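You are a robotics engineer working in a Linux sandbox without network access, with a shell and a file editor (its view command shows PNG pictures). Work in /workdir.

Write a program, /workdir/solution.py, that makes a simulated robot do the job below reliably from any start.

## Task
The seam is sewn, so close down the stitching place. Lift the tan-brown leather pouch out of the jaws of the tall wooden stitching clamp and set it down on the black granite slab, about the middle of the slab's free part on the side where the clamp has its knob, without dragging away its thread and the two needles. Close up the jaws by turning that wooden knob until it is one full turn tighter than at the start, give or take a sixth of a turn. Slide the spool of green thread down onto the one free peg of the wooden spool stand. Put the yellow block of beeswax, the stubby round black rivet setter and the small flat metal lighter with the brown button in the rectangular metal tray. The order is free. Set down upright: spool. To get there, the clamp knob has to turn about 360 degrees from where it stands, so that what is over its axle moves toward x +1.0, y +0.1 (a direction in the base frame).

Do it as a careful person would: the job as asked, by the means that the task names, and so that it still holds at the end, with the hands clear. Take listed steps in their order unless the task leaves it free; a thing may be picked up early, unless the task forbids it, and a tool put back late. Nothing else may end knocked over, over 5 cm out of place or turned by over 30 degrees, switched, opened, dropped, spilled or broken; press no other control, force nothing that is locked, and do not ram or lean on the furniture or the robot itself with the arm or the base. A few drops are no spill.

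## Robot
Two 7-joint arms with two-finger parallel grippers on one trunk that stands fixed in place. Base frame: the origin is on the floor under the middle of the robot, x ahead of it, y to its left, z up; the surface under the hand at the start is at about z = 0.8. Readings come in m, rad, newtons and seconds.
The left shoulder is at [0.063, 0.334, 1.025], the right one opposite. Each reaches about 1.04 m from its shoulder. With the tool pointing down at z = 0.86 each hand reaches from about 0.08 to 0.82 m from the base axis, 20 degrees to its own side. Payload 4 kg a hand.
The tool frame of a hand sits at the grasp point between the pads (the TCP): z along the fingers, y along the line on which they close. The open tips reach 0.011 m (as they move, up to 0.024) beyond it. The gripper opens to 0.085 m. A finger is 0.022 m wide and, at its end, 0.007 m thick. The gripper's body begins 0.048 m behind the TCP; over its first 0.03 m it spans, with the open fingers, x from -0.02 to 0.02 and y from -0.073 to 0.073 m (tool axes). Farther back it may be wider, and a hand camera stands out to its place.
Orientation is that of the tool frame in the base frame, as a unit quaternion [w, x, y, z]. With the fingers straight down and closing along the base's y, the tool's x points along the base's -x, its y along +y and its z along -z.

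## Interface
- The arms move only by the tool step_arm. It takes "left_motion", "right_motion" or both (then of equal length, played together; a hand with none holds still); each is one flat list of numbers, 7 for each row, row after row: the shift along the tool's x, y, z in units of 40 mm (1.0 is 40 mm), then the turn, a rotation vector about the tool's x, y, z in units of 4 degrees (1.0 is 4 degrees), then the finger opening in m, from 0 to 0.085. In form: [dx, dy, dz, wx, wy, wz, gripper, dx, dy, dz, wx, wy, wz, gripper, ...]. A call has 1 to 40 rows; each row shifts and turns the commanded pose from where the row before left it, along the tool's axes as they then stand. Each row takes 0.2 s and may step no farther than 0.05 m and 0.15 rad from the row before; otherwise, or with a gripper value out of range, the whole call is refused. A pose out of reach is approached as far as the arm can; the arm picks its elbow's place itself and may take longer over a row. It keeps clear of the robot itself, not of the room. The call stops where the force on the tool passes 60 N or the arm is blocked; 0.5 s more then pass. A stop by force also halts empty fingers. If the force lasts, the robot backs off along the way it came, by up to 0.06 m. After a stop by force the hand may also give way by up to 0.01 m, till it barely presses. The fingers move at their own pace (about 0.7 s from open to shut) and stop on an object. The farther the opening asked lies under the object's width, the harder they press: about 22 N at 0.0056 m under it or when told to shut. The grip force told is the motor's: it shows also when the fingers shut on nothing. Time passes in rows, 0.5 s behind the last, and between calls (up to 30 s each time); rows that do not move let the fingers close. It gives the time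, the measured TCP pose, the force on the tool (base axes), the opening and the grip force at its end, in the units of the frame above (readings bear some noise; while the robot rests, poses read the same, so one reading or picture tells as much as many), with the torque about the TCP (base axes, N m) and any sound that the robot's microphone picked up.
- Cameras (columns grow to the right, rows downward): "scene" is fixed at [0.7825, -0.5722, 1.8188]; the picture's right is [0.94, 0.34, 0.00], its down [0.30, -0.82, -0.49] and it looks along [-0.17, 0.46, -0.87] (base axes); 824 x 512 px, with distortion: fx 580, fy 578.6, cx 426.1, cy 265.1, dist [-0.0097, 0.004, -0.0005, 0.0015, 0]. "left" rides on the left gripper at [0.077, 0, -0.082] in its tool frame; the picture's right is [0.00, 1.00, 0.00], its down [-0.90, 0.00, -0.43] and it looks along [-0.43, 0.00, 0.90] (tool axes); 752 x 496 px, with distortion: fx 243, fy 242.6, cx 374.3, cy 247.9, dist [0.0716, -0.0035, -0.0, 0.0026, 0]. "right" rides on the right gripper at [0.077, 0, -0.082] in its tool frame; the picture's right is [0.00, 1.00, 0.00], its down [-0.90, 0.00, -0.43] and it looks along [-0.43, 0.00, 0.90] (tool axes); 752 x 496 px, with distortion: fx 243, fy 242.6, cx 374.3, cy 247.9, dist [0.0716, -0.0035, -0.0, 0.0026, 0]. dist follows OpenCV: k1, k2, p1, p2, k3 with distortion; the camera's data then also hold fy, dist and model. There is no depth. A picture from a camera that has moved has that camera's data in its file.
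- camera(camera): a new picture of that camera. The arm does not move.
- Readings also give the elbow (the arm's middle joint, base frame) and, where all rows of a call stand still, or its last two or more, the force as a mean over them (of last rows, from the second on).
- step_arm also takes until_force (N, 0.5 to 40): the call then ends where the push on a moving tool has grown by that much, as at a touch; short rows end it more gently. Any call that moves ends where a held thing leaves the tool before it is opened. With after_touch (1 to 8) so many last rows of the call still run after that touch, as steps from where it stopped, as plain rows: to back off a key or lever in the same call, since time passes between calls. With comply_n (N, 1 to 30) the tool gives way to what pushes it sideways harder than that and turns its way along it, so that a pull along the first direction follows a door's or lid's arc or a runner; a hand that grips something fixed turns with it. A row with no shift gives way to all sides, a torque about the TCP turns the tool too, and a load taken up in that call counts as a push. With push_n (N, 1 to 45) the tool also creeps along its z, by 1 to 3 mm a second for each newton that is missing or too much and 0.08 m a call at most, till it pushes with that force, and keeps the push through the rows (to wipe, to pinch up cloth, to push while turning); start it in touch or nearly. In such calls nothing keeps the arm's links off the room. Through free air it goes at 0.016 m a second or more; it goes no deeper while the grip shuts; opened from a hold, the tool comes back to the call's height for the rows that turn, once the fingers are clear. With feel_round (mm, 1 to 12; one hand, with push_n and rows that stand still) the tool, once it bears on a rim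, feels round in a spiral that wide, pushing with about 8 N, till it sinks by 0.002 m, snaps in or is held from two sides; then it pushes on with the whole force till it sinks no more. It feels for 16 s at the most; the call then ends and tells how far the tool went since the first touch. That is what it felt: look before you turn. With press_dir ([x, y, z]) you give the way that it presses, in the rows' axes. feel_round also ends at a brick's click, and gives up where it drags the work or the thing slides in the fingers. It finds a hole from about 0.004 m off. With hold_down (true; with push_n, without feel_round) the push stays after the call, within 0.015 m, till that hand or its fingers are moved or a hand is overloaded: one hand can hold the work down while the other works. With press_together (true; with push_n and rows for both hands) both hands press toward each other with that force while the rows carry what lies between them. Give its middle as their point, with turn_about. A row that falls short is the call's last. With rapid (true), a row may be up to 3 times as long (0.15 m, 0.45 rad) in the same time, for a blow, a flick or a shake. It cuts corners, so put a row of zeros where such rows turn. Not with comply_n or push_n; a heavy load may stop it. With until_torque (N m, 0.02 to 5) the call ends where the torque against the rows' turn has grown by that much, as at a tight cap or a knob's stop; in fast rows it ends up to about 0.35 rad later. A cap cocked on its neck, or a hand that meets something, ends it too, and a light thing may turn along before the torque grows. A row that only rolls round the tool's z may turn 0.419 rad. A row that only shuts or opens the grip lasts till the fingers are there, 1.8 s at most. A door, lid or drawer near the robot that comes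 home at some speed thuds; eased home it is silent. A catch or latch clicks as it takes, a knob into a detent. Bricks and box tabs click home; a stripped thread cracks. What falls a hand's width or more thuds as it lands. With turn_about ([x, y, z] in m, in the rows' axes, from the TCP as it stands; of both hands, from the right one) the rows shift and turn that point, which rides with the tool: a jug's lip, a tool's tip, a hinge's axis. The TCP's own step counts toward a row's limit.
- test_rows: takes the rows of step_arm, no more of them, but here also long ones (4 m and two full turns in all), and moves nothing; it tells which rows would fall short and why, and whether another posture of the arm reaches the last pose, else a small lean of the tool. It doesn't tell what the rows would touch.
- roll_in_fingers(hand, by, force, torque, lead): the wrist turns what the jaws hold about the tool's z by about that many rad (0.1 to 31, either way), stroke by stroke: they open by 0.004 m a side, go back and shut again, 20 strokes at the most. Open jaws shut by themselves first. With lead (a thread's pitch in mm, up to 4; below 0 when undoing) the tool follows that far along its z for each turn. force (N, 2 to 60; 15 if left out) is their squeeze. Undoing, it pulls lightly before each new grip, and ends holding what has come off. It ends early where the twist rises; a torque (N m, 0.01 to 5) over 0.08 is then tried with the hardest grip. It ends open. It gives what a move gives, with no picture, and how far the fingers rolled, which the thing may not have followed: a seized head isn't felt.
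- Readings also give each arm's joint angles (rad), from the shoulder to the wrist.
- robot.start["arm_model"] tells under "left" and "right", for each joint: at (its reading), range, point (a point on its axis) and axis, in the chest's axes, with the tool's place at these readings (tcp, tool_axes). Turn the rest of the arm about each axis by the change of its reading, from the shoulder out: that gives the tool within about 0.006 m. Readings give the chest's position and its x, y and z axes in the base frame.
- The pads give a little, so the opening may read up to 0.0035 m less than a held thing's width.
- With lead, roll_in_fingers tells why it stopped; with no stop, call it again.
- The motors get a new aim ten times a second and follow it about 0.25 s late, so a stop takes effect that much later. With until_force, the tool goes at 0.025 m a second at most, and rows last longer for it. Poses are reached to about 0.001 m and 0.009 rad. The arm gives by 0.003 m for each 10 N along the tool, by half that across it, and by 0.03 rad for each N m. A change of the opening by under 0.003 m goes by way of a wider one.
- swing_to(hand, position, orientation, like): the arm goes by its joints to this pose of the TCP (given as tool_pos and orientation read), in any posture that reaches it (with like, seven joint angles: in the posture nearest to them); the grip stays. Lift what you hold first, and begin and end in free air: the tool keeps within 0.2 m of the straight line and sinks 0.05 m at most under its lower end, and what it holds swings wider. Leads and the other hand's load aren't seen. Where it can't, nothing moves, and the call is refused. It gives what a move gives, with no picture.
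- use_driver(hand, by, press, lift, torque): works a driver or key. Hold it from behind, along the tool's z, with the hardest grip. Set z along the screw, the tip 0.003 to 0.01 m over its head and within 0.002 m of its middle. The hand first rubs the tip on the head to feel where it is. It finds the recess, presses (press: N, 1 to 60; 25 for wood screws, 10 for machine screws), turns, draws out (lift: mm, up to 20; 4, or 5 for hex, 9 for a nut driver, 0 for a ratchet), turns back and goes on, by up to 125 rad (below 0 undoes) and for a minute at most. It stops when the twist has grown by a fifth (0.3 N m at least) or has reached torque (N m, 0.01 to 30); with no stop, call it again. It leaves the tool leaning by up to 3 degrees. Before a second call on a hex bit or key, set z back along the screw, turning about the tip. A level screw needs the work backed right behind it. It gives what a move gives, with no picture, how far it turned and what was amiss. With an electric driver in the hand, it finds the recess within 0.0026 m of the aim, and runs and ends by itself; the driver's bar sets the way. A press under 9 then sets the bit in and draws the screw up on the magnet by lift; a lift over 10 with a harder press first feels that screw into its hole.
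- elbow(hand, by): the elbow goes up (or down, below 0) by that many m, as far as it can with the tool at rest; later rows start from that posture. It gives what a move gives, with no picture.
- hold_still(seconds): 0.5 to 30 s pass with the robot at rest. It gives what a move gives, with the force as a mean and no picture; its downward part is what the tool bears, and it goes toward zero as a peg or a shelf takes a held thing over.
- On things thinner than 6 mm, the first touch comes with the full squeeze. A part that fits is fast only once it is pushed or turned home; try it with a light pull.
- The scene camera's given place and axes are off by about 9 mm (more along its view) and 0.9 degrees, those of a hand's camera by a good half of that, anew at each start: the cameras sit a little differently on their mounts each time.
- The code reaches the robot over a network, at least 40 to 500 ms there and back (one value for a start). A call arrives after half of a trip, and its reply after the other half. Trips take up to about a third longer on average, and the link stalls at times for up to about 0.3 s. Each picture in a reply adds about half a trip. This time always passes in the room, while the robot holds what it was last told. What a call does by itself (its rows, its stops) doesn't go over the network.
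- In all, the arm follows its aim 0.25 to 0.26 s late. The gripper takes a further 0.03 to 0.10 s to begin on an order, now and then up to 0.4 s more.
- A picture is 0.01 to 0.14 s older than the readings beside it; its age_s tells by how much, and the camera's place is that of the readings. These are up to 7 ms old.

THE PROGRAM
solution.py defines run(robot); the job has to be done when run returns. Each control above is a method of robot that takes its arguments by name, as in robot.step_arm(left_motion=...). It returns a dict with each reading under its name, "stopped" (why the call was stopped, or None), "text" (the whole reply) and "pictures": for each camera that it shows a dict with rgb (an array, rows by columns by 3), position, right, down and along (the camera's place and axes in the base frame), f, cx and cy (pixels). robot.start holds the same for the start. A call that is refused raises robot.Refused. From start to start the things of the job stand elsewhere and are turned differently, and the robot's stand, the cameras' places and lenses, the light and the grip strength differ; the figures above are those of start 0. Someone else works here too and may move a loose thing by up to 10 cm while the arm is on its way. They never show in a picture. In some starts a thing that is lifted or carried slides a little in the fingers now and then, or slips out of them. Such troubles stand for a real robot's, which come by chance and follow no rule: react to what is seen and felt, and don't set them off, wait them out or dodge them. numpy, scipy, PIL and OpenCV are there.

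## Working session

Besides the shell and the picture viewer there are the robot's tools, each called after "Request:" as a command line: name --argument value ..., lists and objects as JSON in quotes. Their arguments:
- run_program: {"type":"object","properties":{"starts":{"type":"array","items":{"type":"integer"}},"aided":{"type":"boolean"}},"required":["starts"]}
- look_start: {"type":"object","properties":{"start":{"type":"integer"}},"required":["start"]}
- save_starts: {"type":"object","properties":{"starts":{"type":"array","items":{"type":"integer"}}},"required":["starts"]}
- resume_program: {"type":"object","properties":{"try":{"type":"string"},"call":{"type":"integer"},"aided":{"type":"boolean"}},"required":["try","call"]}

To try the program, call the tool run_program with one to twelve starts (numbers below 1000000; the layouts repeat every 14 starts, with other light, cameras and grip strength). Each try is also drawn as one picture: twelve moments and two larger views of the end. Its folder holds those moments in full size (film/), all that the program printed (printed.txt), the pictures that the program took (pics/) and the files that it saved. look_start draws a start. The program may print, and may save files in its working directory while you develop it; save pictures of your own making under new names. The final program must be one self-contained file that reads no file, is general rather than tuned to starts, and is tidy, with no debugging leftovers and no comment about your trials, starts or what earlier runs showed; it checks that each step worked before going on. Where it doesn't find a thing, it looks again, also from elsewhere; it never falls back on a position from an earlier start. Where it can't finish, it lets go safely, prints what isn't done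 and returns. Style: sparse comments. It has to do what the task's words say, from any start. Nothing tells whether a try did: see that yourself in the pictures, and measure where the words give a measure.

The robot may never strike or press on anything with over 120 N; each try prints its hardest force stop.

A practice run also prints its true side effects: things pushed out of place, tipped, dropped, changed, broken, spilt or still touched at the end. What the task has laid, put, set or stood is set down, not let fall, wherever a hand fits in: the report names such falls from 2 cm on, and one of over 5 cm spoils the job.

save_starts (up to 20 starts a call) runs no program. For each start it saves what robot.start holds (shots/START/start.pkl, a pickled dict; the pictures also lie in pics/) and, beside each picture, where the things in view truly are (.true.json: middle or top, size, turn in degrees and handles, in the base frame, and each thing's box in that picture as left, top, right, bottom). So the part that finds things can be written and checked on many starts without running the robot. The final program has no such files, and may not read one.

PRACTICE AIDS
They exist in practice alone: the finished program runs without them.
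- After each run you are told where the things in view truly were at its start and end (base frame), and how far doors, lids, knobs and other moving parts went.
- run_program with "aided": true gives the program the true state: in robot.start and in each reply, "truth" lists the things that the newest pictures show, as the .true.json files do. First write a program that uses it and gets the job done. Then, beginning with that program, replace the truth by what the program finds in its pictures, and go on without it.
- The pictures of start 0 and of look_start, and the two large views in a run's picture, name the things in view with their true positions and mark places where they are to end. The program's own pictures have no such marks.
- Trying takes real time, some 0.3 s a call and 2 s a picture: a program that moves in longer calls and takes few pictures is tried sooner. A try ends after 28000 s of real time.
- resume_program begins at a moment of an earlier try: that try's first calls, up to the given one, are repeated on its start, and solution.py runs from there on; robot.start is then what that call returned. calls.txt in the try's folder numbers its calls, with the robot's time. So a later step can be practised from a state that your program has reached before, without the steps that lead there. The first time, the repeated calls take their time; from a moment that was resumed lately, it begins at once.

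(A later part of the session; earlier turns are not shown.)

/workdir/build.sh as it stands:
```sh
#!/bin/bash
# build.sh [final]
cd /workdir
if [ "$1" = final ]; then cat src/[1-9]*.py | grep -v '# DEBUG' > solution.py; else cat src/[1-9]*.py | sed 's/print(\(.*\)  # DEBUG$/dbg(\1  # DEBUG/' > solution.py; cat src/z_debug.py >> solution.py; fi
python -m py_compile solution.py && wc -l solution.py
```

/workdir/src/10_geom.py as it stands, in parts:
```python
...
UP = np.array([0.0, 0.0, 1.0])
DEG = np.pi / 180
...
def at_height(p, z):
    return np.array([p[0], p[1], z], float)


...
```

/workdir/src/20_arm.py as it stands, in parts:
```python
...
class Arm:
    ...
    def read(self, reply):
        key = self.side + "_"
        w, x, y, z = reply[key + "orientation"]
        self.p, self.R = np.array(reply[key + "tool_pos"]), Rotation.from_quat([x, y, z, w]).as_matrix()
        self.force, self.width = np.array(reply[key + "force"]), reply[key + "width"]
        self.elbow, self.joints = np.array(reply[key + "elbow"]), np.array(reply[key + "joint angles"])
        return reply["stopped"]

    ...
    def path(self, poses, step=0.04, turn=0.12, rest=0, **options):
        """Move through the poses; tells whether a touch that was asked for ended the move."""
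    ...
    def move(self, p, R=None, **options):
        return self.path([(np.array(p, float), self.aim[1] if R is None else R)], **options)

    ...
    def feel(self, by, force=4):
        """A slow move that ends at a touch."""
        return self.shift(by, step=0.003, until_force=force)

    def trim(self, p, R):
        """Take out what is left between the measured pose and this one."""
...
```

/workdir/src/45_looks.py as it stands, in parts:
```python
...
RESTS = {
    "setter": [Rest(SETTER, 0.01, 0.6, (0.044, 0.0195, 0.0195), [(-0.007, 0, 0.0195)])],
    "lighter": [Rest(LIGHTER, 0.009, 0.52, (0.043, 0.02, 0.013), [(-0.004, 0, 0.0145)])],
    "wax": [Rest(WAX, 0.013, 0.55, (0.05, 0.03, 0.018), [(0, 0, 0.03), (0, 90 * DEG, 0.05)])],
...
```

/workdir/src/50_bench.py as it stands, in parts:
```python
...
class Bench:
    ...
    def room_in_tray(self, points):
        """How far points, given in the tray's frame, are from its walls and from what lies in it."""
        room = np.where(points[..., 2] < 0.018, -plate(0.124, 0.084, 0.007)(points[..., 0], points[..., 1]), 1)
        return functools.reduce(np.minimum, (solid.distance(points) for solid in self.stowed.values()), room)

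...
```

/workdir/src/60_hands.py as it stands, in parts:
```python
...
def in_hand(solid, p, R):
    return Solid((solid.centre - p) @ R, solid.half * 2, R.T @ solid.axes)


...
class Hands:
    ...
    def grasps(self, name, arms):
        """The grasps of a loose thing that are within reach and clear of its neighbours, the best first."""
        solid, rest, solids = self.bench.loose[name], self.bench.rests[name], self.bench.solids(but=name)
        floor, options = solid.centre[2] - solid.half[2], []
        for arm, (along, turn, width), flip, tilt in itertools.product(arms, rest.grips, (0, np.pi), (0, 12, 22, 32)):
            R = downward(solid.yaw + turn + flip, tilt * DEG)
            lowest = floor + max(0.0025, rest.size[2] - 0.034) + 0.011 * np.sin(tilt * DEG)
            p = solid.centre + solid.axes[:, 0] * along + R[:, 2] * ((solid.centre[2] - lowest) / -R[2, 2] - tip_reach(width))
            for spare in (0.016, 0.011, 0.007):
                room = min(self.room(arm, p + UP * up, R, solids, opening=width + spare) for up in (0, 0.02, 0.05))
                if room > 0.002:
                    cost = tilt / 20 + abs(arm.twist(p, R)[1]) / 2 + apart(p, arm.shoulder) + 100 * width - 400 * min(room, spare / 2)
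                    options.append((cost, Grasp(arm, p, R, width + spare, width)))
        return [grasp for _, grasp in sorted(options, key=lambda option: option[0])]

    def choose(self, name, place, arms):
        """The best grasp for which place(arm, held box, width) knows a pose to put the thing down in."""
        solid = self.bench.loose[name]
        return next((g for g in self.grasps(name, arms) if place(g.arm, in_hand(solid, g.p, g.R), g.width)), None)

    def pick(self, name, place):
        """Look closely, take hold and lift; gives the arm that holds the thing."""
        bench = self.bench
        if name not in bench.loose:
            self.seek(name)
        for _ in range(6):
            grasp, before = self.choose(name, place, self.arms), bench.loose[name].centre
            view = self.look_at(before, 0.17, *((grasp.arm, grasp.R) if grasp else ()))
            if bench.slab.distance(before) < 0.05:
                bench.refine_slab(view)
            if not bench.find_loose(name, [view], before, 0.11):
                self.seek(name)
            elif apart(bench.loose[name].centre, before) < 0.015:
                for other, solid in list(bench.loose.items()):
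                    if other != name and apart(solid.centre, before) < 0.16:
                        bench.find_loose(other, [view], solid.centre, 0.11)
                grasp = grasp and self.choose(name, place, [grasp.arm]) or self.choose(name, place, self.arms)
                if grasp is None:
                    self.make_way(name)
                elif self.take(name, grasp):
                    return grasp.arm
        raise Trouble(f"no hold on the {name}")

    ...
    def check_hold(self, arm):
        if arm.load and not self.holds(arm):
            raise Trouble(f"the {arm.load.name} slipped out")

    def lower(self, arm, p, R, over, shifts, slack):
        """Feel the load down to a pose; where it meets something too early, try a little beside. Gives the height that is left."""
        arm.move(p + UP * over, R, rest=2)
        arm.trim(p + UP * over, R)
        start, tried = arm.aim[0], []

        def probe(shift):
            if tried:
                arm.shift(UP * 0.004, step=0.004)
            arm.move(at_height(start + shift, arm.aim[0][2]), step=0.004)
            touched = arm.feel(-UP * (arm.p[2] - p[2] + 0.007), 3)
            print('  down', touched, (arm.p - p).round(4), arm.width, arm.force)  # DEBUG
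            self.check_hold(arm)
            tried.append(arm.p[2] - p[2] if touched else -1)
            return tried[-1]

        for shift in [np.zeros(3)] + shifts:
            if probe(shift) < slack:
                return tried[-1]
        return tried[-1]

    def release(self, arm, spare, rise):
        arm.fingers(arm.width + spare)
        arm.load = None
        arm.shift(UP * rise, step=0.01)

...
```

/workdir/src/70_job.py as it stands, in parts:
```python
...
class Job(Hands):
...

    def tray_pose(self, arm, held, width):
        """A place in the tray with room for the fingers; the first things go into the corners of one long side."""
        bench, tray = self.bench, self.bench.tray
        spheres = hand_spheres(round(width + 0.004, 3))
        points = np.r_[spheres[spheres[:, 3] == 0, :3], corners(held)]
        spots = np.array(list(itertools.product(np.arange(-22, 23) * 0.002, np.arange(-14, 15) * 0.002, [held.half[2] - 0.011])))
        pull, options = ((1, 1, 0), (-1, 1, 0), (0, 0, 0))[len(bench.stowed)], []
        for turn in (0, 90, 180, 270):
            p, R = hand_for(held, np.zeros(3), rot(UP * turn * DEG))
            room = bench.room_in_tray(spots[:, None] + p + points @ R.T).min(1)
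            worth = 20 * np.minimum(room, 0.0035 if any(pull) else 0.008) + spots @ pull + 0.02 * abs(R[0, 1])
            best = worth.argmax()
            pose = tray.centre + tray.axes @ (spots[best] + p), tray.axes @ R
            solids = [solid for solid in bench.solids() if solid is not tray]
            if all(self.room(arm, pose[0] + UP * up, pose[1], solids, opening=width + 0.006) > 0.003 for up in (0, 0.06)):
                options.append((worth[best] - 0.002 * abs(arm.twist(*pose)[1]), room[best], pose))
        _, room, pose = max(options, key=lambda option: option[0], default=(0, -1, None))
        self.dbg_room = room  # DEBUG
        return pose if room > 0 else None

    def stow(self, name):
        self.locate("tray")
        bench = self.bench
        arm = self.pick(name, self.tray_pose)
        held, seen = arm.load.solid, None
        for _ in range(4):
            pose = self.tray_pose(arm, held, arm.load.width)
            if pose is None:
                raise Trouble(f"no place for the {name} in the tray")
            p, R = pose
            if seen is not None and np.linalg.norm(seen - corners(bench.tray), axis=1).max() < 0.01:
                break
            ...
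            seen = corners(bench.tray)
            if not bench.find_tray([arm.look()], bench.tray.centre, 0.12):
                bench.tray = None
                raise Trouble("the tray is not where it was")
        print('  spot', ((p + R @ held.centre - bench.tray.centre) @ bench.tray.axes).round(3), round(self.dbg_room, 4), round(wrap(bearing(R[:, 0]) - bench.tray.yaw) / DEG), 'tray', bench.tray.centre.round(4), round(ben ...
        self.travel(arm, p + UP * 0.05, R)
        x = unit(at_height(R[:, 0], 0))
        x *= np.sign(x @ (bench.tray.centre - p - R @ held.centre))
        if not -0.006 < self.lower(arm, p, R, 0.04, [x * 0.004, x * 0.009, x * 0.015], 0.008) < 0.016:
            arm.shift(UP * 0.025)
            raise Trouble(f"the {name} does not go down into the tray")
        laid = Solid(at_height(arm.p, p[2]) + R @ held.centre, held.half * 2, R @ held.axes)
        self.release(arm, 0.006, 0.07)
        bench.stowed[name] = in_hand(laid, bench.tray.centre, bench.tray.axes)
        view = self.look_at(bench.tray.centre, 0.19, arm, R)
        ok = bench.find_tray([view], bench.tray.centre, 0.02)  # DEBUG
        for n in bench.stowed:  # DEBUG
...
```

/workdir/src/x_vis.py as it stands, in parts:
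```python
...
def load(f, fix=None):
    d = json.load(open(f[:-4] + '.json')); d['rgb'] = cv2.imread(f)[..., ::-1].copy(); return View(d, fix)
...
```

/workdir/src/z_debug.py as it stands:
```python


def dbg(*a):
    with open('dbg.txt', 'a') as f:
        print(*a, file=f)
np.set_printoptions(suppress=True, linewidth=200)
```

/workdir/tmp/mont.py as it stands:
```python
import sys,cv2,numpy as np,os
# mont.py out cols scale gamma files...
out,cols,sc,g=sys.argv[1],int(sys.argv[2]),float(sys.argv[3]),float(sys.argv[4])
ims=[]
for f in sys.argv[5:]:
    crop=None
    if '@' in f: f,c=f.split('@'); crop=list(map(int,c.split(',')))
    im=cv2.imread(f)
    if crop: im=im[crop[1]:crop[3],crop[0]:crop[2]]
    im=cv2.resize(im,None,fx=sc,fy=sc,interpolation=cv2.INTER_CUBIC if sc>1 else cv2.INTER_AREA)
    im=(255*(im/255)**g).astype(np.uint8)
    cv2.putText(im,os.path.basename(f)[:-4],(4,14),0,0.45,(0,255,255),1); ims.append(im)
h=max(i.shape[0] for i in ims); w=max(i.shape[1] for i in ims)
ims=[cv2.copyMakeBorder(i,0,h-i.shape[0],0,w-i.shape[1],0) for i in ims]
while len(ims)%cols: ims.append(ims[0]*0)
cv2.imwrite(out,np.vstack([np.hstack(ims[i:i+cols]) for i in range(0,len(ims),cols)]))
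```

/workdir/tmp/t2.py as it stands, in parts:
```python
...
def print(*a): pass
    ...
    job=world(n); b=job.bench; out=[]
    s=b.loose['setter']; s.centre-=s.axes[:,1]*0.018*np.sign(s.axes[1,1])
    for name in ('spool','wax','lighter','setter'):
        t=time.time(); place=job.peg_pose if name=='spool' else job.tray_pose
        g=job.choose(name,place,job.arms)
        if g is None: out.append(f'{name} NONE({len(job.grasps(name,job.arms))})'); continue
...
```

```bash
cd /workdir && python - <<'E'
def sub(f,a,b,n=1):
    s=open(f).read(); assert s.count(a)==n,(f,a,s.count(a)); open(f,'w').write(s.replace(a,b))
sub('src/45_looks.py','[(-0.007, 0, 0.0195)]','[(-0.007, 0, 0.0195), (0, 90 * DEG, 0.044)]')
sub('src/45_looks.py','[(-0.004, 0, 0.0145)]','[(-0.004, 0, 0.0145), (0, 90 * DEG, 0.043)]')
f='src/60_hands.py'
sub(f,'100 * width','50 * width')
s=open(f).read()
a=s.index('    def choose'); b=s.index('    def pick')
s=s[:a]+'''    def choose(self, name, places, arms):
        """The best grasp for which one of the places, each a function of arm, held box and width, has a pose to put the thing down in."""
        solid, grasps = self.bench.loose[name], self.grasps(name, arms)
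        return next((g for place in places for g in grasps if place(g.arm, in_hand(solid, g.p, g.R), g.width)), None)

'''+s[b:]
s=s.replace('def pick(self, name, place)','def pick(self, name, *places)').replace('self.choose(name, place,','self.choose(name, places,')
a=s.index('    def lower'); b=s.index('    def release')
s=s[:a]+'''    def lower(self, arm, p, R, over, shifts, slack):
        """Feel the load down to a pose, and try beside it where it meets something early; gives the height that is left."""
        arm.move(p + UP * over, R, rest=2)
        arm.trim(p + UP * over, R)
        start, tried = arm.aim[0], []

        def probe(shift):
            arm.path([(at_height(arm.aim[0], start[2]), arm.aim[1]), (start + shift, arm.aim[1])], step=0.012, rest=1)
            touched = arm.feel(-UP * (over + 0.007), 3)
            print('  down', touched, (arm.p - p).round(4), arm.width, arm.force)  # DEBUG
            self.check_hold(arm)
            return arm.p[2] - p[2] if touched else -1

        for shift in [np.zeros(3)] + shifts:
            tried.append((probe(shift), shift))
            if tried[-1][0] < slack:
                return tried[-1][0]
        return probe(min(tried, key=lambda t: t[0])[1])

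'''+s[b:]
open(f,'w').write(s)
f='src/70_job.py'
sub(f,'def tray_pose(self, arm, held, width):','def tray_pose(self, arm, held, width, least=-0.002):')
sub(f,'return pose if room > 0 else None','return pose if room > least else None')
sub(f,'arm = self.pick(name, self.tray_pose)','arm = self.pick(name, functools.partial(self.tray_pose, least=0.002), self.tray_pose)')
sub(f,'[x * 0.004, x * 0.009, x * 0.015]','[x * 0.004, R[:, 1] * 0.004, R[:, 1] * -0.004, x * 0.01]')
sub('tmp/t2.py','g=job.choose(name,place,job.arms)',"g=job.choose(name,[place] if name=='spool' else [functools.partial(place,least=0.002),place],job.arms)")
sub('tmp/t2.py',"s=b.loose['setter']; s.centre-=s.axes[:,1]*0.018*np.sign(s.axes[1,1])","s=b.loose['setter']\n    if not job.grasps('setter',job.arms): s.centre-=s.axes[:,1]*0.018*np.sign(s.axes[1,1]); out.append('roll')")
E
./build.sh; python tmp/t2.py
```

```text
1216 solution.py
0 roll | spool l w41 t0 tw85 1s | wax r w30 t32 tw15 [28, 12] y90 r4.0 1s | lighter r w14 t0 tw3 [-36, 16] y-90 r3.5 0s | setter r w20 t22 tw8 [-14, -14] y90 r2.3 0s
1 roll | spool l w41 t0 tw75 1s | wax l w30 t12 tw-51 [28, 12] y-90 r4.0 0s | lighter l w14 t0 tw-43 [-36, 16] y90 r3.5 0s | setter r w20 t22 tw90 [-14, -14] y90 r2.3 1s
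2 spool l w41 t0 tw94 2s | wax l w30 t0 tw47 [28, 12] y90 r4.0 0s | lighter l w43 t0 tw-46 [-44, 2] y-90 r3.5 1s | setter r w44 t0 tw47 [-18, 0] y90 r5.0 1s
3 spool l w41 t0 tw93 2s | wax l w50 t0 tw-74 [18, 22] y0 r4.0 0s | lighter l w43 t0 tw20 [-44, 2] y-90 r3.5 0s | setter r w44 t0 tw15 [12, -22] y-0 r9.0 0s
4 spool l w41 t0 tw49 1s | wax l w30 t0 tw-23 [28, 12] y-90 r4.0 0s | lighter l w14 t0 tw-15 [-36, 16] y90 r3.5 0s | setter l w44 t0 tw72 [-8, 0] y90 r5.0 0s
5 spool l w41 t0 tw69 1s | wax l w30 t0 tw33 [28, 12] y90 r4.0 0s | lighter r w14 t0 tw-53 [-36, 16] y90 r3.5 0s | setter r w44 t32 tw68 [-10, 0] y90 r5.0 0s
6 roll | spool l w41 t0 tw62 1s | wax l w30 t0 tw87 [28, 12] y90 r4.0 0s | lighter r w14 t0 tw-17 [-36, 16] y90 r3.5 1s | setter l w20 t12 tw99 [-12, -16] y90 r2.7 1s
7 roll | spool l w41 t0 tw62 1s | wax l w30 t0 tw87 [28, 12] y90 r4.0 0s | lighter r w14 t0 tw-20 [-36, 16] y90 r3.5 0s | setter l w20 t12 tw98 [-12, -16] y90 r2.7 0s
8 spool l w41 t0 tw69 1s | wax l w30 t0 tw-87 [28, 12] y-90 r4.0 0s | lighter l w14 t0 tw-87 [-36, 16] y90 r3.5 0s | setter l w44 t0 tw4 [-8, 0] y90 r5.0 0s
9 roll | spool l w41 t0 tw78 1s | wax l w30 t0 tw89 [28, 12] y90 r4.0 0s | lighter l w14 t0 tw89 [-36, 16] y90 r3.5 1s | setter r w20 t12 tw13 [-12, -16] y90 r2.7 1s
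10 roll | spool l w41 t0 tw65 1s | wax l w30 t0 tw42 [28, 12] y90 r4.0 0s | lighter l w14 t0 tw37 [-36, 16] y90 r3.5 0s | setter l w20 t12 tw46 [-12, -16] y90 r2.7 0s
11 spool l w41 t0 tw54 1s | wax l w30 t12 tw-8 [28, 12] y-90 r4.0 0s | lighter l w14 t0 tw8 [-36, 16] y90 r3.5 1s | setter l w44 t0 tw-88 [-10, 0] y-90 r5.0 1s
12 spool l w41 t0 tw94 2s | wax r w30 t0 tw3 [28, 12] y90 r4.0 0s | lighter l w14 t0 tw75 [-36, 16] y90 r3.5 1s | setter r w44 t0 tw85 [-8, 0] y90 r5.0 1s
13 roll | spool l w41 t0 tw73 1s | wax l w30 t0 tw85 [28, 12] y90 r4.0 0s | lighter l w14 t0 tw83 [-36, 16] y-90 r3.5 0s | setter r w20 t12 tw-9 [-12, -16] y90 r2.7 1s
```

```bash
cd /workdir && python - <<'E'
def sub(f,a,b,n=1):
    s=open(f).read(); assert s.count(a)==n,(f,a,s.count(a)); open(f,'w').write(s.replace(a,b))
sub('src/70_job.py','''            room = bench.room_in_tray(''','''            if width * abs(R[1, 1]) > 0.046:
                continue  # the opening fingers would wedge between the long walls
            room = bench.room_in_tray(''')
E
./build.sh
```

```text
1218 solution.py
```

Request:
run_program --starts '[17,14,25]'

```text
start 17: the program ran to its end; ended at 559 s after 245 calls; force stops 0; side effects: none; picture: runs/009_start17/film.png
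truly, at the start (base frame, m): unstitched key pouch middle [0.805, -0.003, 1.06], turned -87.0 degrees; granite slab east end top [0.86, -0.125, 0.83], turned -90.0 degrees; clamp knob middle [0.66, -0.047, 0.88], turned to 0.0 degrees (shut -660.0, open 1800.0); thread spool middle [0.437, 0.114, 0.823], turned -169.0 degrees; sixth spool peg top [0.35, -0.05, 0.814], turned -90.0 degrees; beeswax block middle [0.419, 0.22, 0.809], turned -94.0 degrees; scrap tray top [0.291, -0.201, 0.804], turned -48.0 degrees; rivet setter middle [0.755, -0.213, 0.81], turned -85.0 degrees; scrap tray middle [0.291, -0.201, 0.815], turned -48.0 degrees; mini lighter middle [0.478, -0.027, 0.806], turned 169.0 degrees; thread spool middle [0.35, 0.13, 0.837], turned -50.0 degrees; thread spool middle [0.35, 0.07, 0.837], turned -30.0 degrees; thread spool middle [0.35, 0.19, 0.837], turned -70.0 degrees; thread spool middle [0.35, 0.01, 0.837], turned -10.0 degrees; thread spool middle [0.35, 0.25, 0.837], turned -90.0 degrees; spool stand middle [0.35, 0.1, 0.831], turned -90.0 degrees
truly, at the end (base frame, m): unstitched key pouch middle [0.839, -0.118, 0.837], turned -13.0 degrees; granite slab east end top [0.86, -0.125, 0.83], turned -90.0 degrees; clamp knob middle [0.66, -0.044, 0.88], turned to -359.7 degrees (shut -660.0, open 1800.0); thread spool middle [0.351, -0.05, 0.837], turned -100.0 degrees; sixth spool peg top [0.35, -0.05, 0.814], turned -90.0 degrees; beeswax block middle [0.32, -0.199, 0.813], turned 131.0 degrees; scrap tray top [0.291, -0.201, 0.804], turned -49.0 degrees; rivet setter middle [0.758, -0.212, 0.81], turned -85.0 degrees; scrap tray middle [0.291, -0.201, 0.815], turned -49.0 degrees; mini lighter middle [0.265, -0.168, 0.81], turned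 132.0 degrees; sanding block middle [0.555, -0.52, 0.815], turned -85.0 degrees; thread spool middle [0.35, 0.25, 0.837], turned -90.0 degrees; wool dauber middle [0.587, -0.393, 0.807], turned 112.0 degrees; glue brush middle [0.53, 0.4, 0.805], turned -86.0 degrees; bone folder middle [0.56, 0.56, 0.803], turned -82.0 degrees; wool dauber middle [0.602, -0.344, 0.807], turned 120.0 degrees
truly, parts that move: clamp knob turns from -660 (shut) to 1800 (open) degrees: 0 at the start, -359.7 to 0 on the way, -359.7 at the end; moving jaw slides from -6 (shut) to 15 (open) mm: 0 at the start, -3 to 0 on the way, -3 at the end; lighter button slides from 0 (shut) to 3 (open) mm: -0 at the start, -0 to 0.3 on the way, -0 at the end
put the setter in the tray: the tray is not where it was
put the setter in the tray: the setter is out of reach

start 14: the program ran to its end; ended at 610 s after 286 calls; force stops 0; side effects: none; picture: runs/009_start14/film.png
truly, at the start (base frame, m): unstitched key pouch middle [0.905, -0.003, 1.06], turned -87.0 degrees; granite slab east end top [0.96, -0.125, 0.83], turned -90.0 degrees; clamp knob middle [0.76, -0.047, 0.88], turned to 0.0 degrees (shut -660.0, open 1800.0); thread spool middle [0.544, 0.35, 0.823], turned 22.0 degrees; sixth spool peg top [0.45, -0.05, 0.814], turned -90.0 degrees; beeswax block middle [0.649, 0.224, 0.809], turned -83.0 degrees; scrap tray top [0.549, -0.376, 0.804], turned -88.0 degrees; rivet setter middle [0.855, -0.213, 0.81], turned -85.0 degrees; scrap tray middle [0.549, -0.376, 0.815], turned -88.0 degrees; mini lighter middle [0.637, -0.244, 0.806], turned 100.0 degrees; thread spool middle [0.45, 0.13, 0.837], turned -50.0 degrees; thread spool middle [0.45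, 0.07, 0.837], turned -30.0 degrees; thread spool middle [0.45, 0.19, 0.837], turned -70.0 degrees; thread spool middle [0.45, 0.01, 0.837], turned -10.0 degrees; thread spool middle [0.45, 0.25, 0.837], turned -90.0 degrees; spool stand middle [0.45, 0.1, 0.831], turned -90.0 degrees
truly, at the end (base frame, m): unstitched key pouch middle [0.939, -0.118, 0.837], turned -14.0 degrees; granite slab east end top [0.96, -0.125, 0.83], turned -90.0 degrees; clamp knob middle [0.76, -0.044, 0.88], turned to -357.6 degrees (shut -660.0, open 1800.0); thread spool middle [0.452, -0.05, 0.837], turned 63.0 degrees; sixth spool peg top [0.45, -0.05, 0.814], turned -90.0 degrees; beeswax block middle [0.649, 0.227, 0.809], turned -85.0 degrees; scrap tray top [0.549, -0.376, 0.804], turned -88.0 degrees; rivet setter middle [0.855, -0.213, 0.81], turned -85.0 degrees; scrap tray middle [0.549, -0.376, 0.815], turned -88.0 degrees; mini lighter middle [0.639, -0.245, 0.806], turned 99.0 degrees; thread spool middle [0.45, 0.25, 0.837], turned -90.0 degrees
truly, parts that move: clamp knob turns from -660 (shut) to 1800 (open) degrees: 0 at the start, -357.6 to 0 on the way, -357.6 at the end; lighter button slides from 0 (shut) to 3 (open) mm: -0 at the start, -0 to -0 on the way, -0 at the end; moving jaw slides from -6 (shut) to 15 (open) mm: 0 at the start, -3 to 0 on the way, -3 at the end
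put the wax in the tray: no clear way for the right arm
put the wax in the tray: the tray is not where it was
put the lighter in the tray: the tray is not where it was
put the lighter in the tray: the tray is not where it was
put the setter in the tray: the setter is out of reach
put the setter in the tray: the setter is out of reach

start 25: the program ran to its end; ended at 510 s after 231 calls; force stops 0; side effects: none; picture: runs/009_start25/film.png
truly, at the start (base frame, m): unstitched key pouch middle [0.756, 0.347, 1.06], turned -87.0 degrees; granite slab east end top [0.81, 0.225, 0.83], turned -90.0 degrees; clamp knob middle [0.61, 0.303, 0.88], turned to 0.0 degrees (shut -660.0, open 1800.0); thread spool middle [0.388, 0.446, 0.823], turned -119.0 degrees; sixth spool peg top [0.3, 0.3, 0.814], turned -90.0 degrees; beeswax block middle [0.709, 0.663, 0.809], turned -11.0 degrees; scrap tray top [0.254, 0.158, 0.804], turned -132.0 degrees; rivet setter middle [0.705, 0.137, 0.81], turned -85.0 degrees; scrap tray middle [0.254, 0.158, 0.815], turned -132.0 degrees; mini lighter middle [0.529, 0.131, 0.806], turned 72.0 degrees; thread spool middle [0.3, 0.36, 0.837], turned -10.0 degrees; thread spool middle [0.3, 0.42, 0.837], turned -30.0 degrees; thread spool middle [0.3, 0.48, 0.837], turned -50.0 degrees; spool stand middle [0.3, 0.45, 0.831], turned -90.0 degrees; thread spool middle [0.3, 0.54, 0.837], turned -70.0 degrees; wool dauber middle [0.537, -0.043, 0.807], turned 112.0 degrees
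truly, at the end (base frame, m): unstitched key pouch middle [0.79, 0.233, 0.837], turned -13.0 degrees; granite slab east end top [0.81, 0.225, 0.83], turned -90.0 degrees; clamp knob middle [0.61, 0.306, 0.88], turned to -359.2 degrees (shut -660.0, open 1800.0); thread spool middle [0.301, 0.298, 0.837], turned -88.0 degrees; sixth spool peg top [0.3, 0.3, 0.814], turned -90.0 degrees; beeswax block middle [0.711, 0.667, 0.809], turned -10.0 degrees; scrap tray top [0.256, 0.16, 0.804], turned -132.0 degrees; rivet setter middle [0.705, 0.137, 0.81], turned -85.0 degrees; scrap tray middle [0.256, 0.16, 0.815], turned -132.0 degrees; mini lighter middle [0.27, 0.197, 0.81], turned 48.0 degrees; thread spool middle [0.3, 0.48, 0.837], turned -50.0 degrees; thread spool middle [0.3, 0.42, 0.837], turned -30.0 degrees; thread spool middle [0.3, 0.54, 0.837], turned -70.0 degrees; thread spool middle [0.3, 0.36, 0.837], turned -10.0 degrees; thread spool middle [0.3, 0.6, 0.837], turned -90.0 degrees; spool stand middle [0.3, 0.45, 0.831], turned -90.0 degrees
truly, parts that move: clamp knob turns from -660 (shut) to 1800 (open) degrees: 0 at the start, -359.2 to 0.1 on the way, -359.2 at the end; moving jaw slides from -6 (shut) to 15 (open) mm: 0 at the start, -3 to 0 on the way, -3 at the end; lighter button slides from 0 (shut) to 3 (open) mm: -0 at the start, -0 to -0 on the way, -0 at the end; orange pouch flap turns from 0 (shut) to 165 (open) degrees: -0 at the start, -0 to -0 on the way, -0 at the end
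put the wax in the tray: the left arm stopped: it fell short
put the wax in the tray: the left arm stopped: it fell short
put the setter in the tray: the setter is out of reach
put the setter in the tray: the setter is out of reach
```

```bash
cd /workdir; cat runs/009_start17/dbg.txt; for s in 14 25; do echo; echo == $s; sed -n '/## put the wax/,$p' runs/009_start$s/dbg.txt; done
```

```text
  find setter [(0.67, [0.7561, -0.2119], 1), (0.52, [0.2068, -0.4283], 91)]
  find lighter [(0.66, [0.4783, -0.0261], -101), (0.45, [0.6601, 0.6869], 184)]
  find wax [(0.85, [0.42, 0.2205], 87), (0.33, [0.4204, 0.2425], 90)]
  find spool [(0.75, [0.4377, 0.114], 0), (0.19, [1.1252, 0.6102], 0)]
level 0.8000259954187439 knob [ 0.6608 -0.0459  0.88  ] 3.4 peg [ 0.3518 -0.0486  0.814 ] tray [ 0.2928 -0.1998  0.815 ]
## lay the pouch on the slab
  pouch plan right 45 42 0
  face [-0.47  1.03  1.32]
  seam 0.94 [-0.0004  0.0002  0.    ]
  pouch plan right 45 42 0
  pouch grip 0.0037 [-1.5  1.1  0.9]
  pouch down True [ 0.0001 -0.0004  0.0054] 0.0037
## turn the knob
  star 0.69 [-0.0007  0.      0.0003] -35.6 0 [-0.3  1.1 -0.2  1.3 -1.2  1.3  2.5] 1.207
  stroke 0.0685 0.0685 False [0.  0.2 0.1] [-0.1  1.2 -0.1  1.1 -1.2  1.4  1.6]
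  star 0.7 [ 0.0001 -0.     -0.0005] -3.9 0 [-0.3  1.1 -0.2  1.4 -1.2  1.2  2.5] 1.2042
  stroke 0.0678 0.0678 False [6.5 1.8 0.4] [-0.1  1.2 -0.1  1.1 -1.2  1.4  1.6]
  star 0.74 [ 0.0002  0.     -0.0002] 28.4 40 [-0.3  1.1 -0.2  1.4 -1.2  1.2  2.5] 1.205
  stroke 0.0678 0.0678 False [3.3 2.8 0.1] [-0.1  1.2 -0.2  1.1 -1.1  1.4  1.6]
  star 0.7 [-0.0003  0.      0.001 ] -13.1 80 [-0.3  1.1 -0.3  1.4 -1.2  1.2  2.5] 1.2047
  stroke 0.0663 0.0663 False [6.8 2.3 0. ] [-0.1  1.2 -0.2  1.1 -1.1  1.4  1.6]
  star 0.71 [-0.0001  0.      0.0005] 19.4 121 [-0.3  1.1 -0.3  1.4 -1.2  1.2  2.5] 1.2047
  stroke 0.0668 0.0668 False [ 0.6 -0.8  2.4] [-0.1  1.2 -0.2  1.1 -1.1  1.4  1.6]
  star 0.73 [-0.     -0.      0.0014] -21.9 161 [-0.3  1.1 -0.3  1.4 -1.2  1.2  2.5] 1.2037
  stroke 0.0676 0.0676 False [ 4.   1.4 -1.1] [-0.1  1.2 -0.2  1.1 -1.1  1.4  1.6]
  star 0.7 [-0.0005  0.      0.0014] 10.9 202 [-0.3  1.1 -0.3  1.4 -1.2  1.2  2.5] 1.1989
  stroke 0.0673 0.0673 False [0.  1.1 0.1] [-0.1  1.2 -0.2  1.1 -1.1  1.4  1.6]
  star 0.73 [ 0.0001 -0.      0.0016] -31.0 241 [-0.3  1.2 -0.3  1.4 -1.2  1.2  2.5] 1.1997
  stroke 0.0676 0.0676 False [-0.1  3.2  1.6] [-0.1  1.2 -0.2  1.1 -1.1  1.4  1.6]
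  star 0.71 [-0.0001  0.      0.0027] 1.8 283 [-0.3  1.1 -0.4  1.4 -1.2  1.1  2.5] 1.2007
  stroke 0.0638 0.0631 False [ 5.3 -1.9 -0.2] [-0.1  1.2 -0.2  1.1 -1.1  1.3  1.6]
  star 0.74 [-0.0005 -0.      0.0032] -36.2 323 [-0.3  1.2 -0.4  1.4 -1.1  1.1  2.5] 1.1967
## put the spool on its peg
  find spool [(0.89, [0.4375, 0.114], 0), (0.09, [0.4639, 0.1142], 0)]
  find lighter [(0.13, [0.3926, 0.0802], 70), (0.13, [0.393, 0.0127], 68)]
  find wax [(0.83, [0.4195, 0.2189], 87), (0.37, [0.4201, 0.243], -90)]
  take spool left [0.4375 0.114  0.8354] [ 0. -0.  0.] 0 0.057
  again 0.8 [-0.0001 -0.0002  0.    ] 0
  grip False [-0.0004  0.0018  0.0002] 0.0406 [ 0.7 -0.6 -0.6]
  stand [-0.0009 -0.0016  0.    ] [ 0.351  -0.0503  0.814 ] 93
  down True [-0.0008 -0.0004  0.0001] 0.0406 [-0.2  0.4  1. ]
  seated 0.74 [0.0004 0.0003 0.    ]
## put the wax in the tray
  find wax [(0.93, [0.4194, 0.2203], 87), (0.35, [0.42, 0.2414], -91)]
  take wax left [0.4194 0.2203 0.8235] [ 0. -0.  0.] 14 0.066
  again 0.66 [ 0.0035 -0.0007  0.    ] 1
  grip False [ 0.0001 -0.0002  0.0005] 0.0503 [ 0.2 -0.8  0.2]
  spot [ 0.018  0.022 -0.002] 0.004 -90 tray [ 0.2901 -0.2014  0.815 ] -48.5
  down True [-0.0002 -0.0005  0.0005] 0.0503 [ 0.  -0.5  0.3]
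  in tray True [ 0.2912 -0.2006  0.815 ] wax [(0.76, [0.018, 0.023]), (0.22, [-0.003, 0.019])]
## put the lighter in the tray
  find lighter [(0.68, [0.4779, -0.0267], -101), (0.45, [0.4807, 0.0024], 89)]
  take lighter left [ 0.4779 -0.0267  0.8247] [ 0. -0.  0.] 30 0.049999999999999996
  again 0.58 [ 0.0033 -0.0008  0.    ] 2
  grip False [-0.    -0.001  0.001] 0.0411 [ 0.2  0.1 -0.4]
  spot [-0.044  0.002 -0.004] 0.0045 0 tray [ 0.2913 -0.2015  0.815 ] -48.1
  down True [ 0.0011 -0.0007  0.0013] 0.0411 [-0.6  0.4  1.2]
  in tray True [ 0.2912 -0.2     0.815 ] wax [(0.78, [0.019, 0.022]), (0.2, [-0.004, 0.025])]
  in tray True [ 0.2912 -0.2     0.815 ] lighter [(0.64, [-0.039, 0.002]), (0.44, [0.04, -0.038])]
## put the setter in the tray
  find setter [(0.8, [0.7564, -0.213], 5), (0.37, [0.7351, -0.2149], -175)]
  take setter right [ 0.7564 -0.213   0.8246] [ 0.  0. -0.] 85 0.05499999999999999
  again 0.57 [0.0007 0.0019 0.    ] -8
  find setter [(0.74, [0.7558, -0.2132], 6), (0.35, [0.7344, -0.2156], 187)]
  take setter right [ 0.7569 -0.224   0.8271] [32.  3. -0.] 100 0.06
  again 0.78 [0.0003 0.0009 0.    ] -1
  grip False [0.0008 0.0001 0.0001] 0.0439 [-1.2 -0.2  0.2]
!! the tray is not where it was
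## put the setter in the tray
  find setter [(0.69, [0.7587, -0.2124], 5), (0.27, [0.7375, -0.215], -173)]
!! the setter is out of reach

== 14
## put the wax in the tray
  find wax [(0.94, [0.6504, 0.2239], -84), (0.33, [0.6536, 0.201], -82)]
  take wax right [0.6518 0.212  0.8279] [32.  4. -0.] 65 0.046
  again 0.93 [-0.0004  0.0003  0.    ] 0
  grip False [-0.0008  0.0014  0.0005] 0.0299 [-0.2 -0.1 -0.2]
!! no clear way for the right arm
## put the wax in the tray
  find wax [(0.82, [0.6496, 0.2265], -84), (0.34, [0.6517, 0.2026], 95)]
  take wax right [0.6507 0.2146 0.8279] [32.  3. -0.] 63 0.046
  again 0.92 [0.0008 0.0004 0.    ] 0
  grip False [-0.0011  0.001   0.0006] 0.0299 [0.8 0.6 0.7]
!! the tray is not where it was
## put the lighter in the tray
  find lighter [(0.69, [0.6369, -0.2456], -170), (0.43, [0.6491, -0.2289], 98)]
  take lighter right [ 0.6408 -0.245   0.8262] [ 0. -0.  0.] 1 0.0305
  again 0.56 [0.0007 0.0001 0.    ] 0
  grip False [-0.0005 -0.     -0.0011] 0.0147 [-0.2 -0.3  0. ]
!! the tray is not where it was
## put the lighter in the tray
  find lighter [(0.71, [0.6389, -0.2463], -171), (0.41, [0.6523, -0.229], 92)]
  take lighter right [ 0.6429 -0.2456  0.8262] [ 0. -0.  0.] 1 0.0305
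  again 0.55 [0.0007 0.0002 0.    ] 0
  grip False [ 0.0001 -0.0011 -0.0008] 0.0149 [ 0.1  0.  -0.8]
!! the tray is not where it was
## put the setter in the tray
  find setter [(0.77, [0.8557, -0.2144], 5), (0.36, [0.8348, -0.2169], -174)]
!! the setter is out of reach
## put the setter in the tray
  find setter [(0.77, [0.8556, -0.2142], 5), (0.37, [0.8343, -0.216], 185)]
!! the setter is out of reach

== 25
## put the wax in the tray
  find wax [(0.9, [0.7085, 0.6635], -11), (0.3, [0.7296, 0.6598], -11)]
  take wax left [0.7046 0.6642 0.8278] [ -2. -12.   0.] -42 0.046
  again 0.86 [-0.0002 -0.0001  0.    ] 0
  grip False [-0.0023 -0.0004 -0.0004] 0.0298 [ 0.3 -0.4  0.8]
  spot [ 0.028  0.012 -0.002] 0.004 -90 tray [0.2542 0.1581 0.8151] 48.4
!! the left arm stopped: it fell short
## put the wax in the tray
  find wax [(0.91, [0.7119, 0.6645], -10), (0.31, [0.6894, 0.6673], -6)]
  take wax left [0.708  0.6652 0.8278] [ -2. -12.   0.] -41 0.046
  again 0.81 [0.0003 0.0004 0.    ] 1
  grip False [ 0.0003 -0.0016  0.0002] 0.0298 [-1.  -0.2  0.3]
  spot [ 0.028  0.012 -0.002] 0.004 -90 tray [0.2545 0.1581 0.8151] 48.4
!! the left arm stopped: it fell short
## put the lighter in the tray
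  find lighter [(0.68, [0.5277, 0.1318], 162), (0.41, [0.5554, 0.1218], -23)]
  take lighter left [0.5315 0.1306 0.8265] [ 0. -0.  0.] 5 0.0305
  again 0.53 [ 0.0011 -0.0006  0.    ] 2
  grip False [-0.0008 -0.001  -0.    ] 0.015 [1.2 0.  0.2]
  spot [ 0.036  0.016 -0.004] 0.0035 -90 tray [0.2547 0.1583 0.8151] 47.9
  down True [ 0.0002 -0.      0.0001] 0.0149 [-0.7 -1.1  0.3]
  in tray True [0.2551 0.1616 0.8151] lighter [(0.59, [0.036, 0.013]), (0.51, [-0.06, -0.022])]
## put the setter in the tray
  find setter [(0.8, [0.7058, 0.1383], 5), (0.38, [0.6845, 0.1364], -176)]
!! the setter is out of reach
## put the setter in the tray
  find setter [(0.75, [0.7049, 0.1377], 6), (0.38, [0.6836, 0.1353], 185)]
!! the setter is out of reach
```

View /workdir/runs/009_start17/film.png

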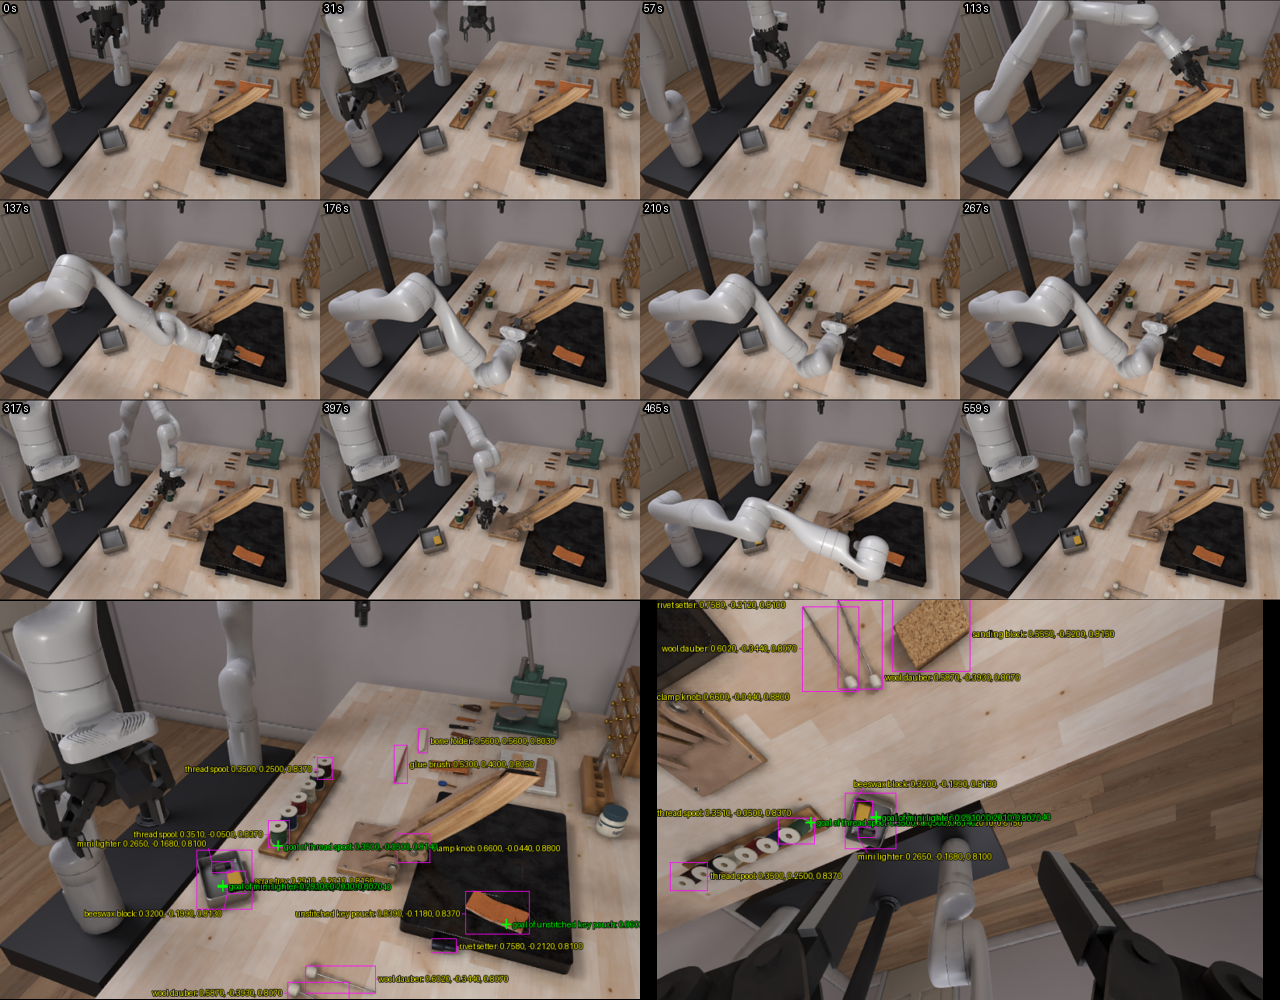

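```bash
cd /workdir && df -h . | tail -1; ls runs/009_start14/pics/*.png | xargs -n1 basename | tr '\n' ' '; echo; ls runs/009_start17/pics/*.png | xargs -n1 basename | tr '\n' ' '; cat runs/009_start17/pics/0*_right.json | head -c 900; python - <<'E'
import pickle
s=pickle.load(open('shots/0/start.pkl','rb')); m=s['arm_model']['left']; print(m['range'], m['point'], m['tcp'])
E
grep -h -A12 -i 'lighter' shots/3/pics/*scene.true.json | head -c 1200
```

```text
/dev/vda        252G  2.2G   80G   3% /
000_left.png 000_right.png 000_scene.png 006_left.png 009_left.png 011_left.png 014_left.png 016_left.png 020_right.png 023_right.png 025_right.png 028_right.png 030_right.png 036_right.png 039_right.png 060_right.png 067_right.png 076_right.png 087_right.png 097_right.png 106_right.png 115_right.png 124_right.png 133_right.png 142_right.png 153_right.png 158_left.png 162_left.png 168_left.png 177_left.png 182_right.png 187_right.png 196_right.png 198_right.png 203_right.png 208_right.png 214_right.png 217_left.png 219_left.png 222_left.png 224_left.png 226_left.png 229_right.png 231_right.png 233_right.png 236_right.png 238_right.png 241_right.png 245_right.png 251_right.png 256_right.png 259_left.png 262_left.png 264_left.png 266_left.png 268_left.png 271_right.png 273_right.png 275_right.png 278_right.png 280_right.png 283_right.png 286_right.png 292_right.png 297_right.png 300_left.png 302_left.png 304_left.png 307_left.png 309_left.png 312_right.png 314_right.png 316_right.png 318_right.png 320_right.png 324_right.png 326_right.png 
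000_left.png 000_right.png 000_scene.png 006_left.png 009_left.png 011_left.png 014_left.png 016_left.png 020_right.png 023_right.png 025_right.png 028_right.png 030_right.png 036_right.png 039_right.png 060_right.png 068_right.png 077_right.png 089_right.png 098_right.png 108_right.png 117_right.png 127_right.png 136_right.png 145_right.png 154_right.png 159_left.png 163_left.png 169_left.png 177_left.png 179_left.png 183_left.png 189_left.png 201_left.png 203_left.png 207_left.png 213_left.png 224_left.png 228_right.png 233_right.png 237_right.png 243_right.png 249_right.png 255_right.png 258_left.png 260_left.png 262_left.png 264_left.png 266_left.png 270_right.png 272_right.png 274_right.png 276_right.png 278_right.png 282_right.png {"position": [0.2564, -0.176, 1.2967], "right": [-0.0005, 1.0, 0.0009], "down": [0.902, 0.0001, 0.4317], "along": [0.4317, 0.001, -0.902], "f": 243.0, "cx": 374.3, "cy": 247.9, "fy": 242.6, "dist": [0.0716, -0.0035, -0.0, 0.0026, 0], "model": "radial", "age_s": 0.032}{"position": [0.4134, -0.4335, 1.3287], "right": [-0.0048, -1.0, 0.0012], "down": [-0.9992, 0.0048, -0.0406], "along": [0.0406, -0.0014, -0.9992], "f": 243.0, "cx": 374.3, "cy": 247.9, "fy": 242.6, "dist": [0.0716, -0.0035, -0.0, 0.0026, 0], "model": "radial", "age_s": 0.051}{"position": [0.3903, -0.4091, 1.225], "right": [-0.7643, -0.6448, 0.0021], "down": [-0.5966, 0.7083, 0.3774], "along": [-0.2449, 0.2873, -0.926], "f": 243.0, "cx": 374.3, "cy": 247.9, "fy": 242.6, "dist": [0.0716, -0.0035, -0.0, 0.0026, 0], "model": "radial", "age_s": 0.029}{"position": [0.4674, -0.2567, 1.2412], "right": [0.1744, -0.9846, 0.0016], "dow[[-3.05433, 3.05433], [-2.19911, 2.19911], [-3.05433, 3.05433], [0.03491, 2.53073], [-3.05433, 3.05433], [-2.04204, 2.04204], [-3.05433, 3.05433]] [[0.06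, 0.33, -0.1284], [0.0634, 0.3342, 0.0], [0.1023, 0.3112, 0.2056], [0.1332, 0.2784, 0.4112], [0.2879, 0.1417, 0.4408], [0.3684, 0.0746, 0.4558], [0.3685, 0.0745, 0.2884]] [0.3686, 0.0745, 0.1463]
{"time_s": 0.0, "things": [{"name": "unstitched key pouch", "centre": [0.805, -0.003, 1.06], "size": [0.014, 0.108, 0.052], "yaw": -87.0, "tilt": 0, "foot_top_z": [1.034, 1.086], "box": [618, 216, 704, 259]}, {"name": "granite slab east end", "top": [0.86, -0.125, 0.83], "size": [0.13, 0.19], "yaw": -90.0}, {"name": "clamp knob", "centre": [0.66, -0.047, 0.88], "handles": [[0.66, -0.052, 0.88]], "moves": "turns", "axis": [0.06, -1.0, 0.0], "pivot": [0.66, -0.051, 0.88], "now": 0.0, "shut_open": [-660.0, 1800.0], "box": [515, 320, 559, 357]}, {"name": "thread spool", "centre": [0.437, 0.114, 0.823], "size": [0.041, 0.041, 0.047], "yaw": -169.0, "tilt": 0, "foot_top_z": [0.8, 0.847], "box": [413, 270, 436, 304]}, {"name": "sixth spool peg", "top": [0.35, -0.05, 0.814], "size": [0.048, 0.048], "yaw": -90.0}, {"name": "beeswax block", "centre": [0.419, 0.22, 0.809], "size": [0.05, 0.03, 0.018], "yaw": -94.0, "tilt": 0, "foot_top_z": [0.8, 0.818], "box": [419, 251, 440, 272]}, {"name": "scrap tray", "top": [0.291, -0.201, 0.804], "size": [0.124, 0.084], "yaw": -48.0}, {"name": "rivet setter", "centre": [0.755, -0.213, 0.81], "size": [0.02, 0.02, 0.044], "yaw": -85.0, "tilt": 90, "foot_t
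```

```bash
cd /workdir && P=runs/009_start14/pics; Q=runs/009_start17/pics; python tmp/mont.py tmp/a.png 3 0.66 0.8 $P/214_right.png $P/251_right.png $Q/249_right.png $Q/233_right.png $Q/224_left.png $Q/060_right.png;  python tmp/mont.py tmp/b.png 3 4 0.6 $Q/207_left.png@310,210,440,340 $Q/213_left.png@310,230,440,360 $P/245_right.png@310,210,440,340
```

```text
(no output)
```

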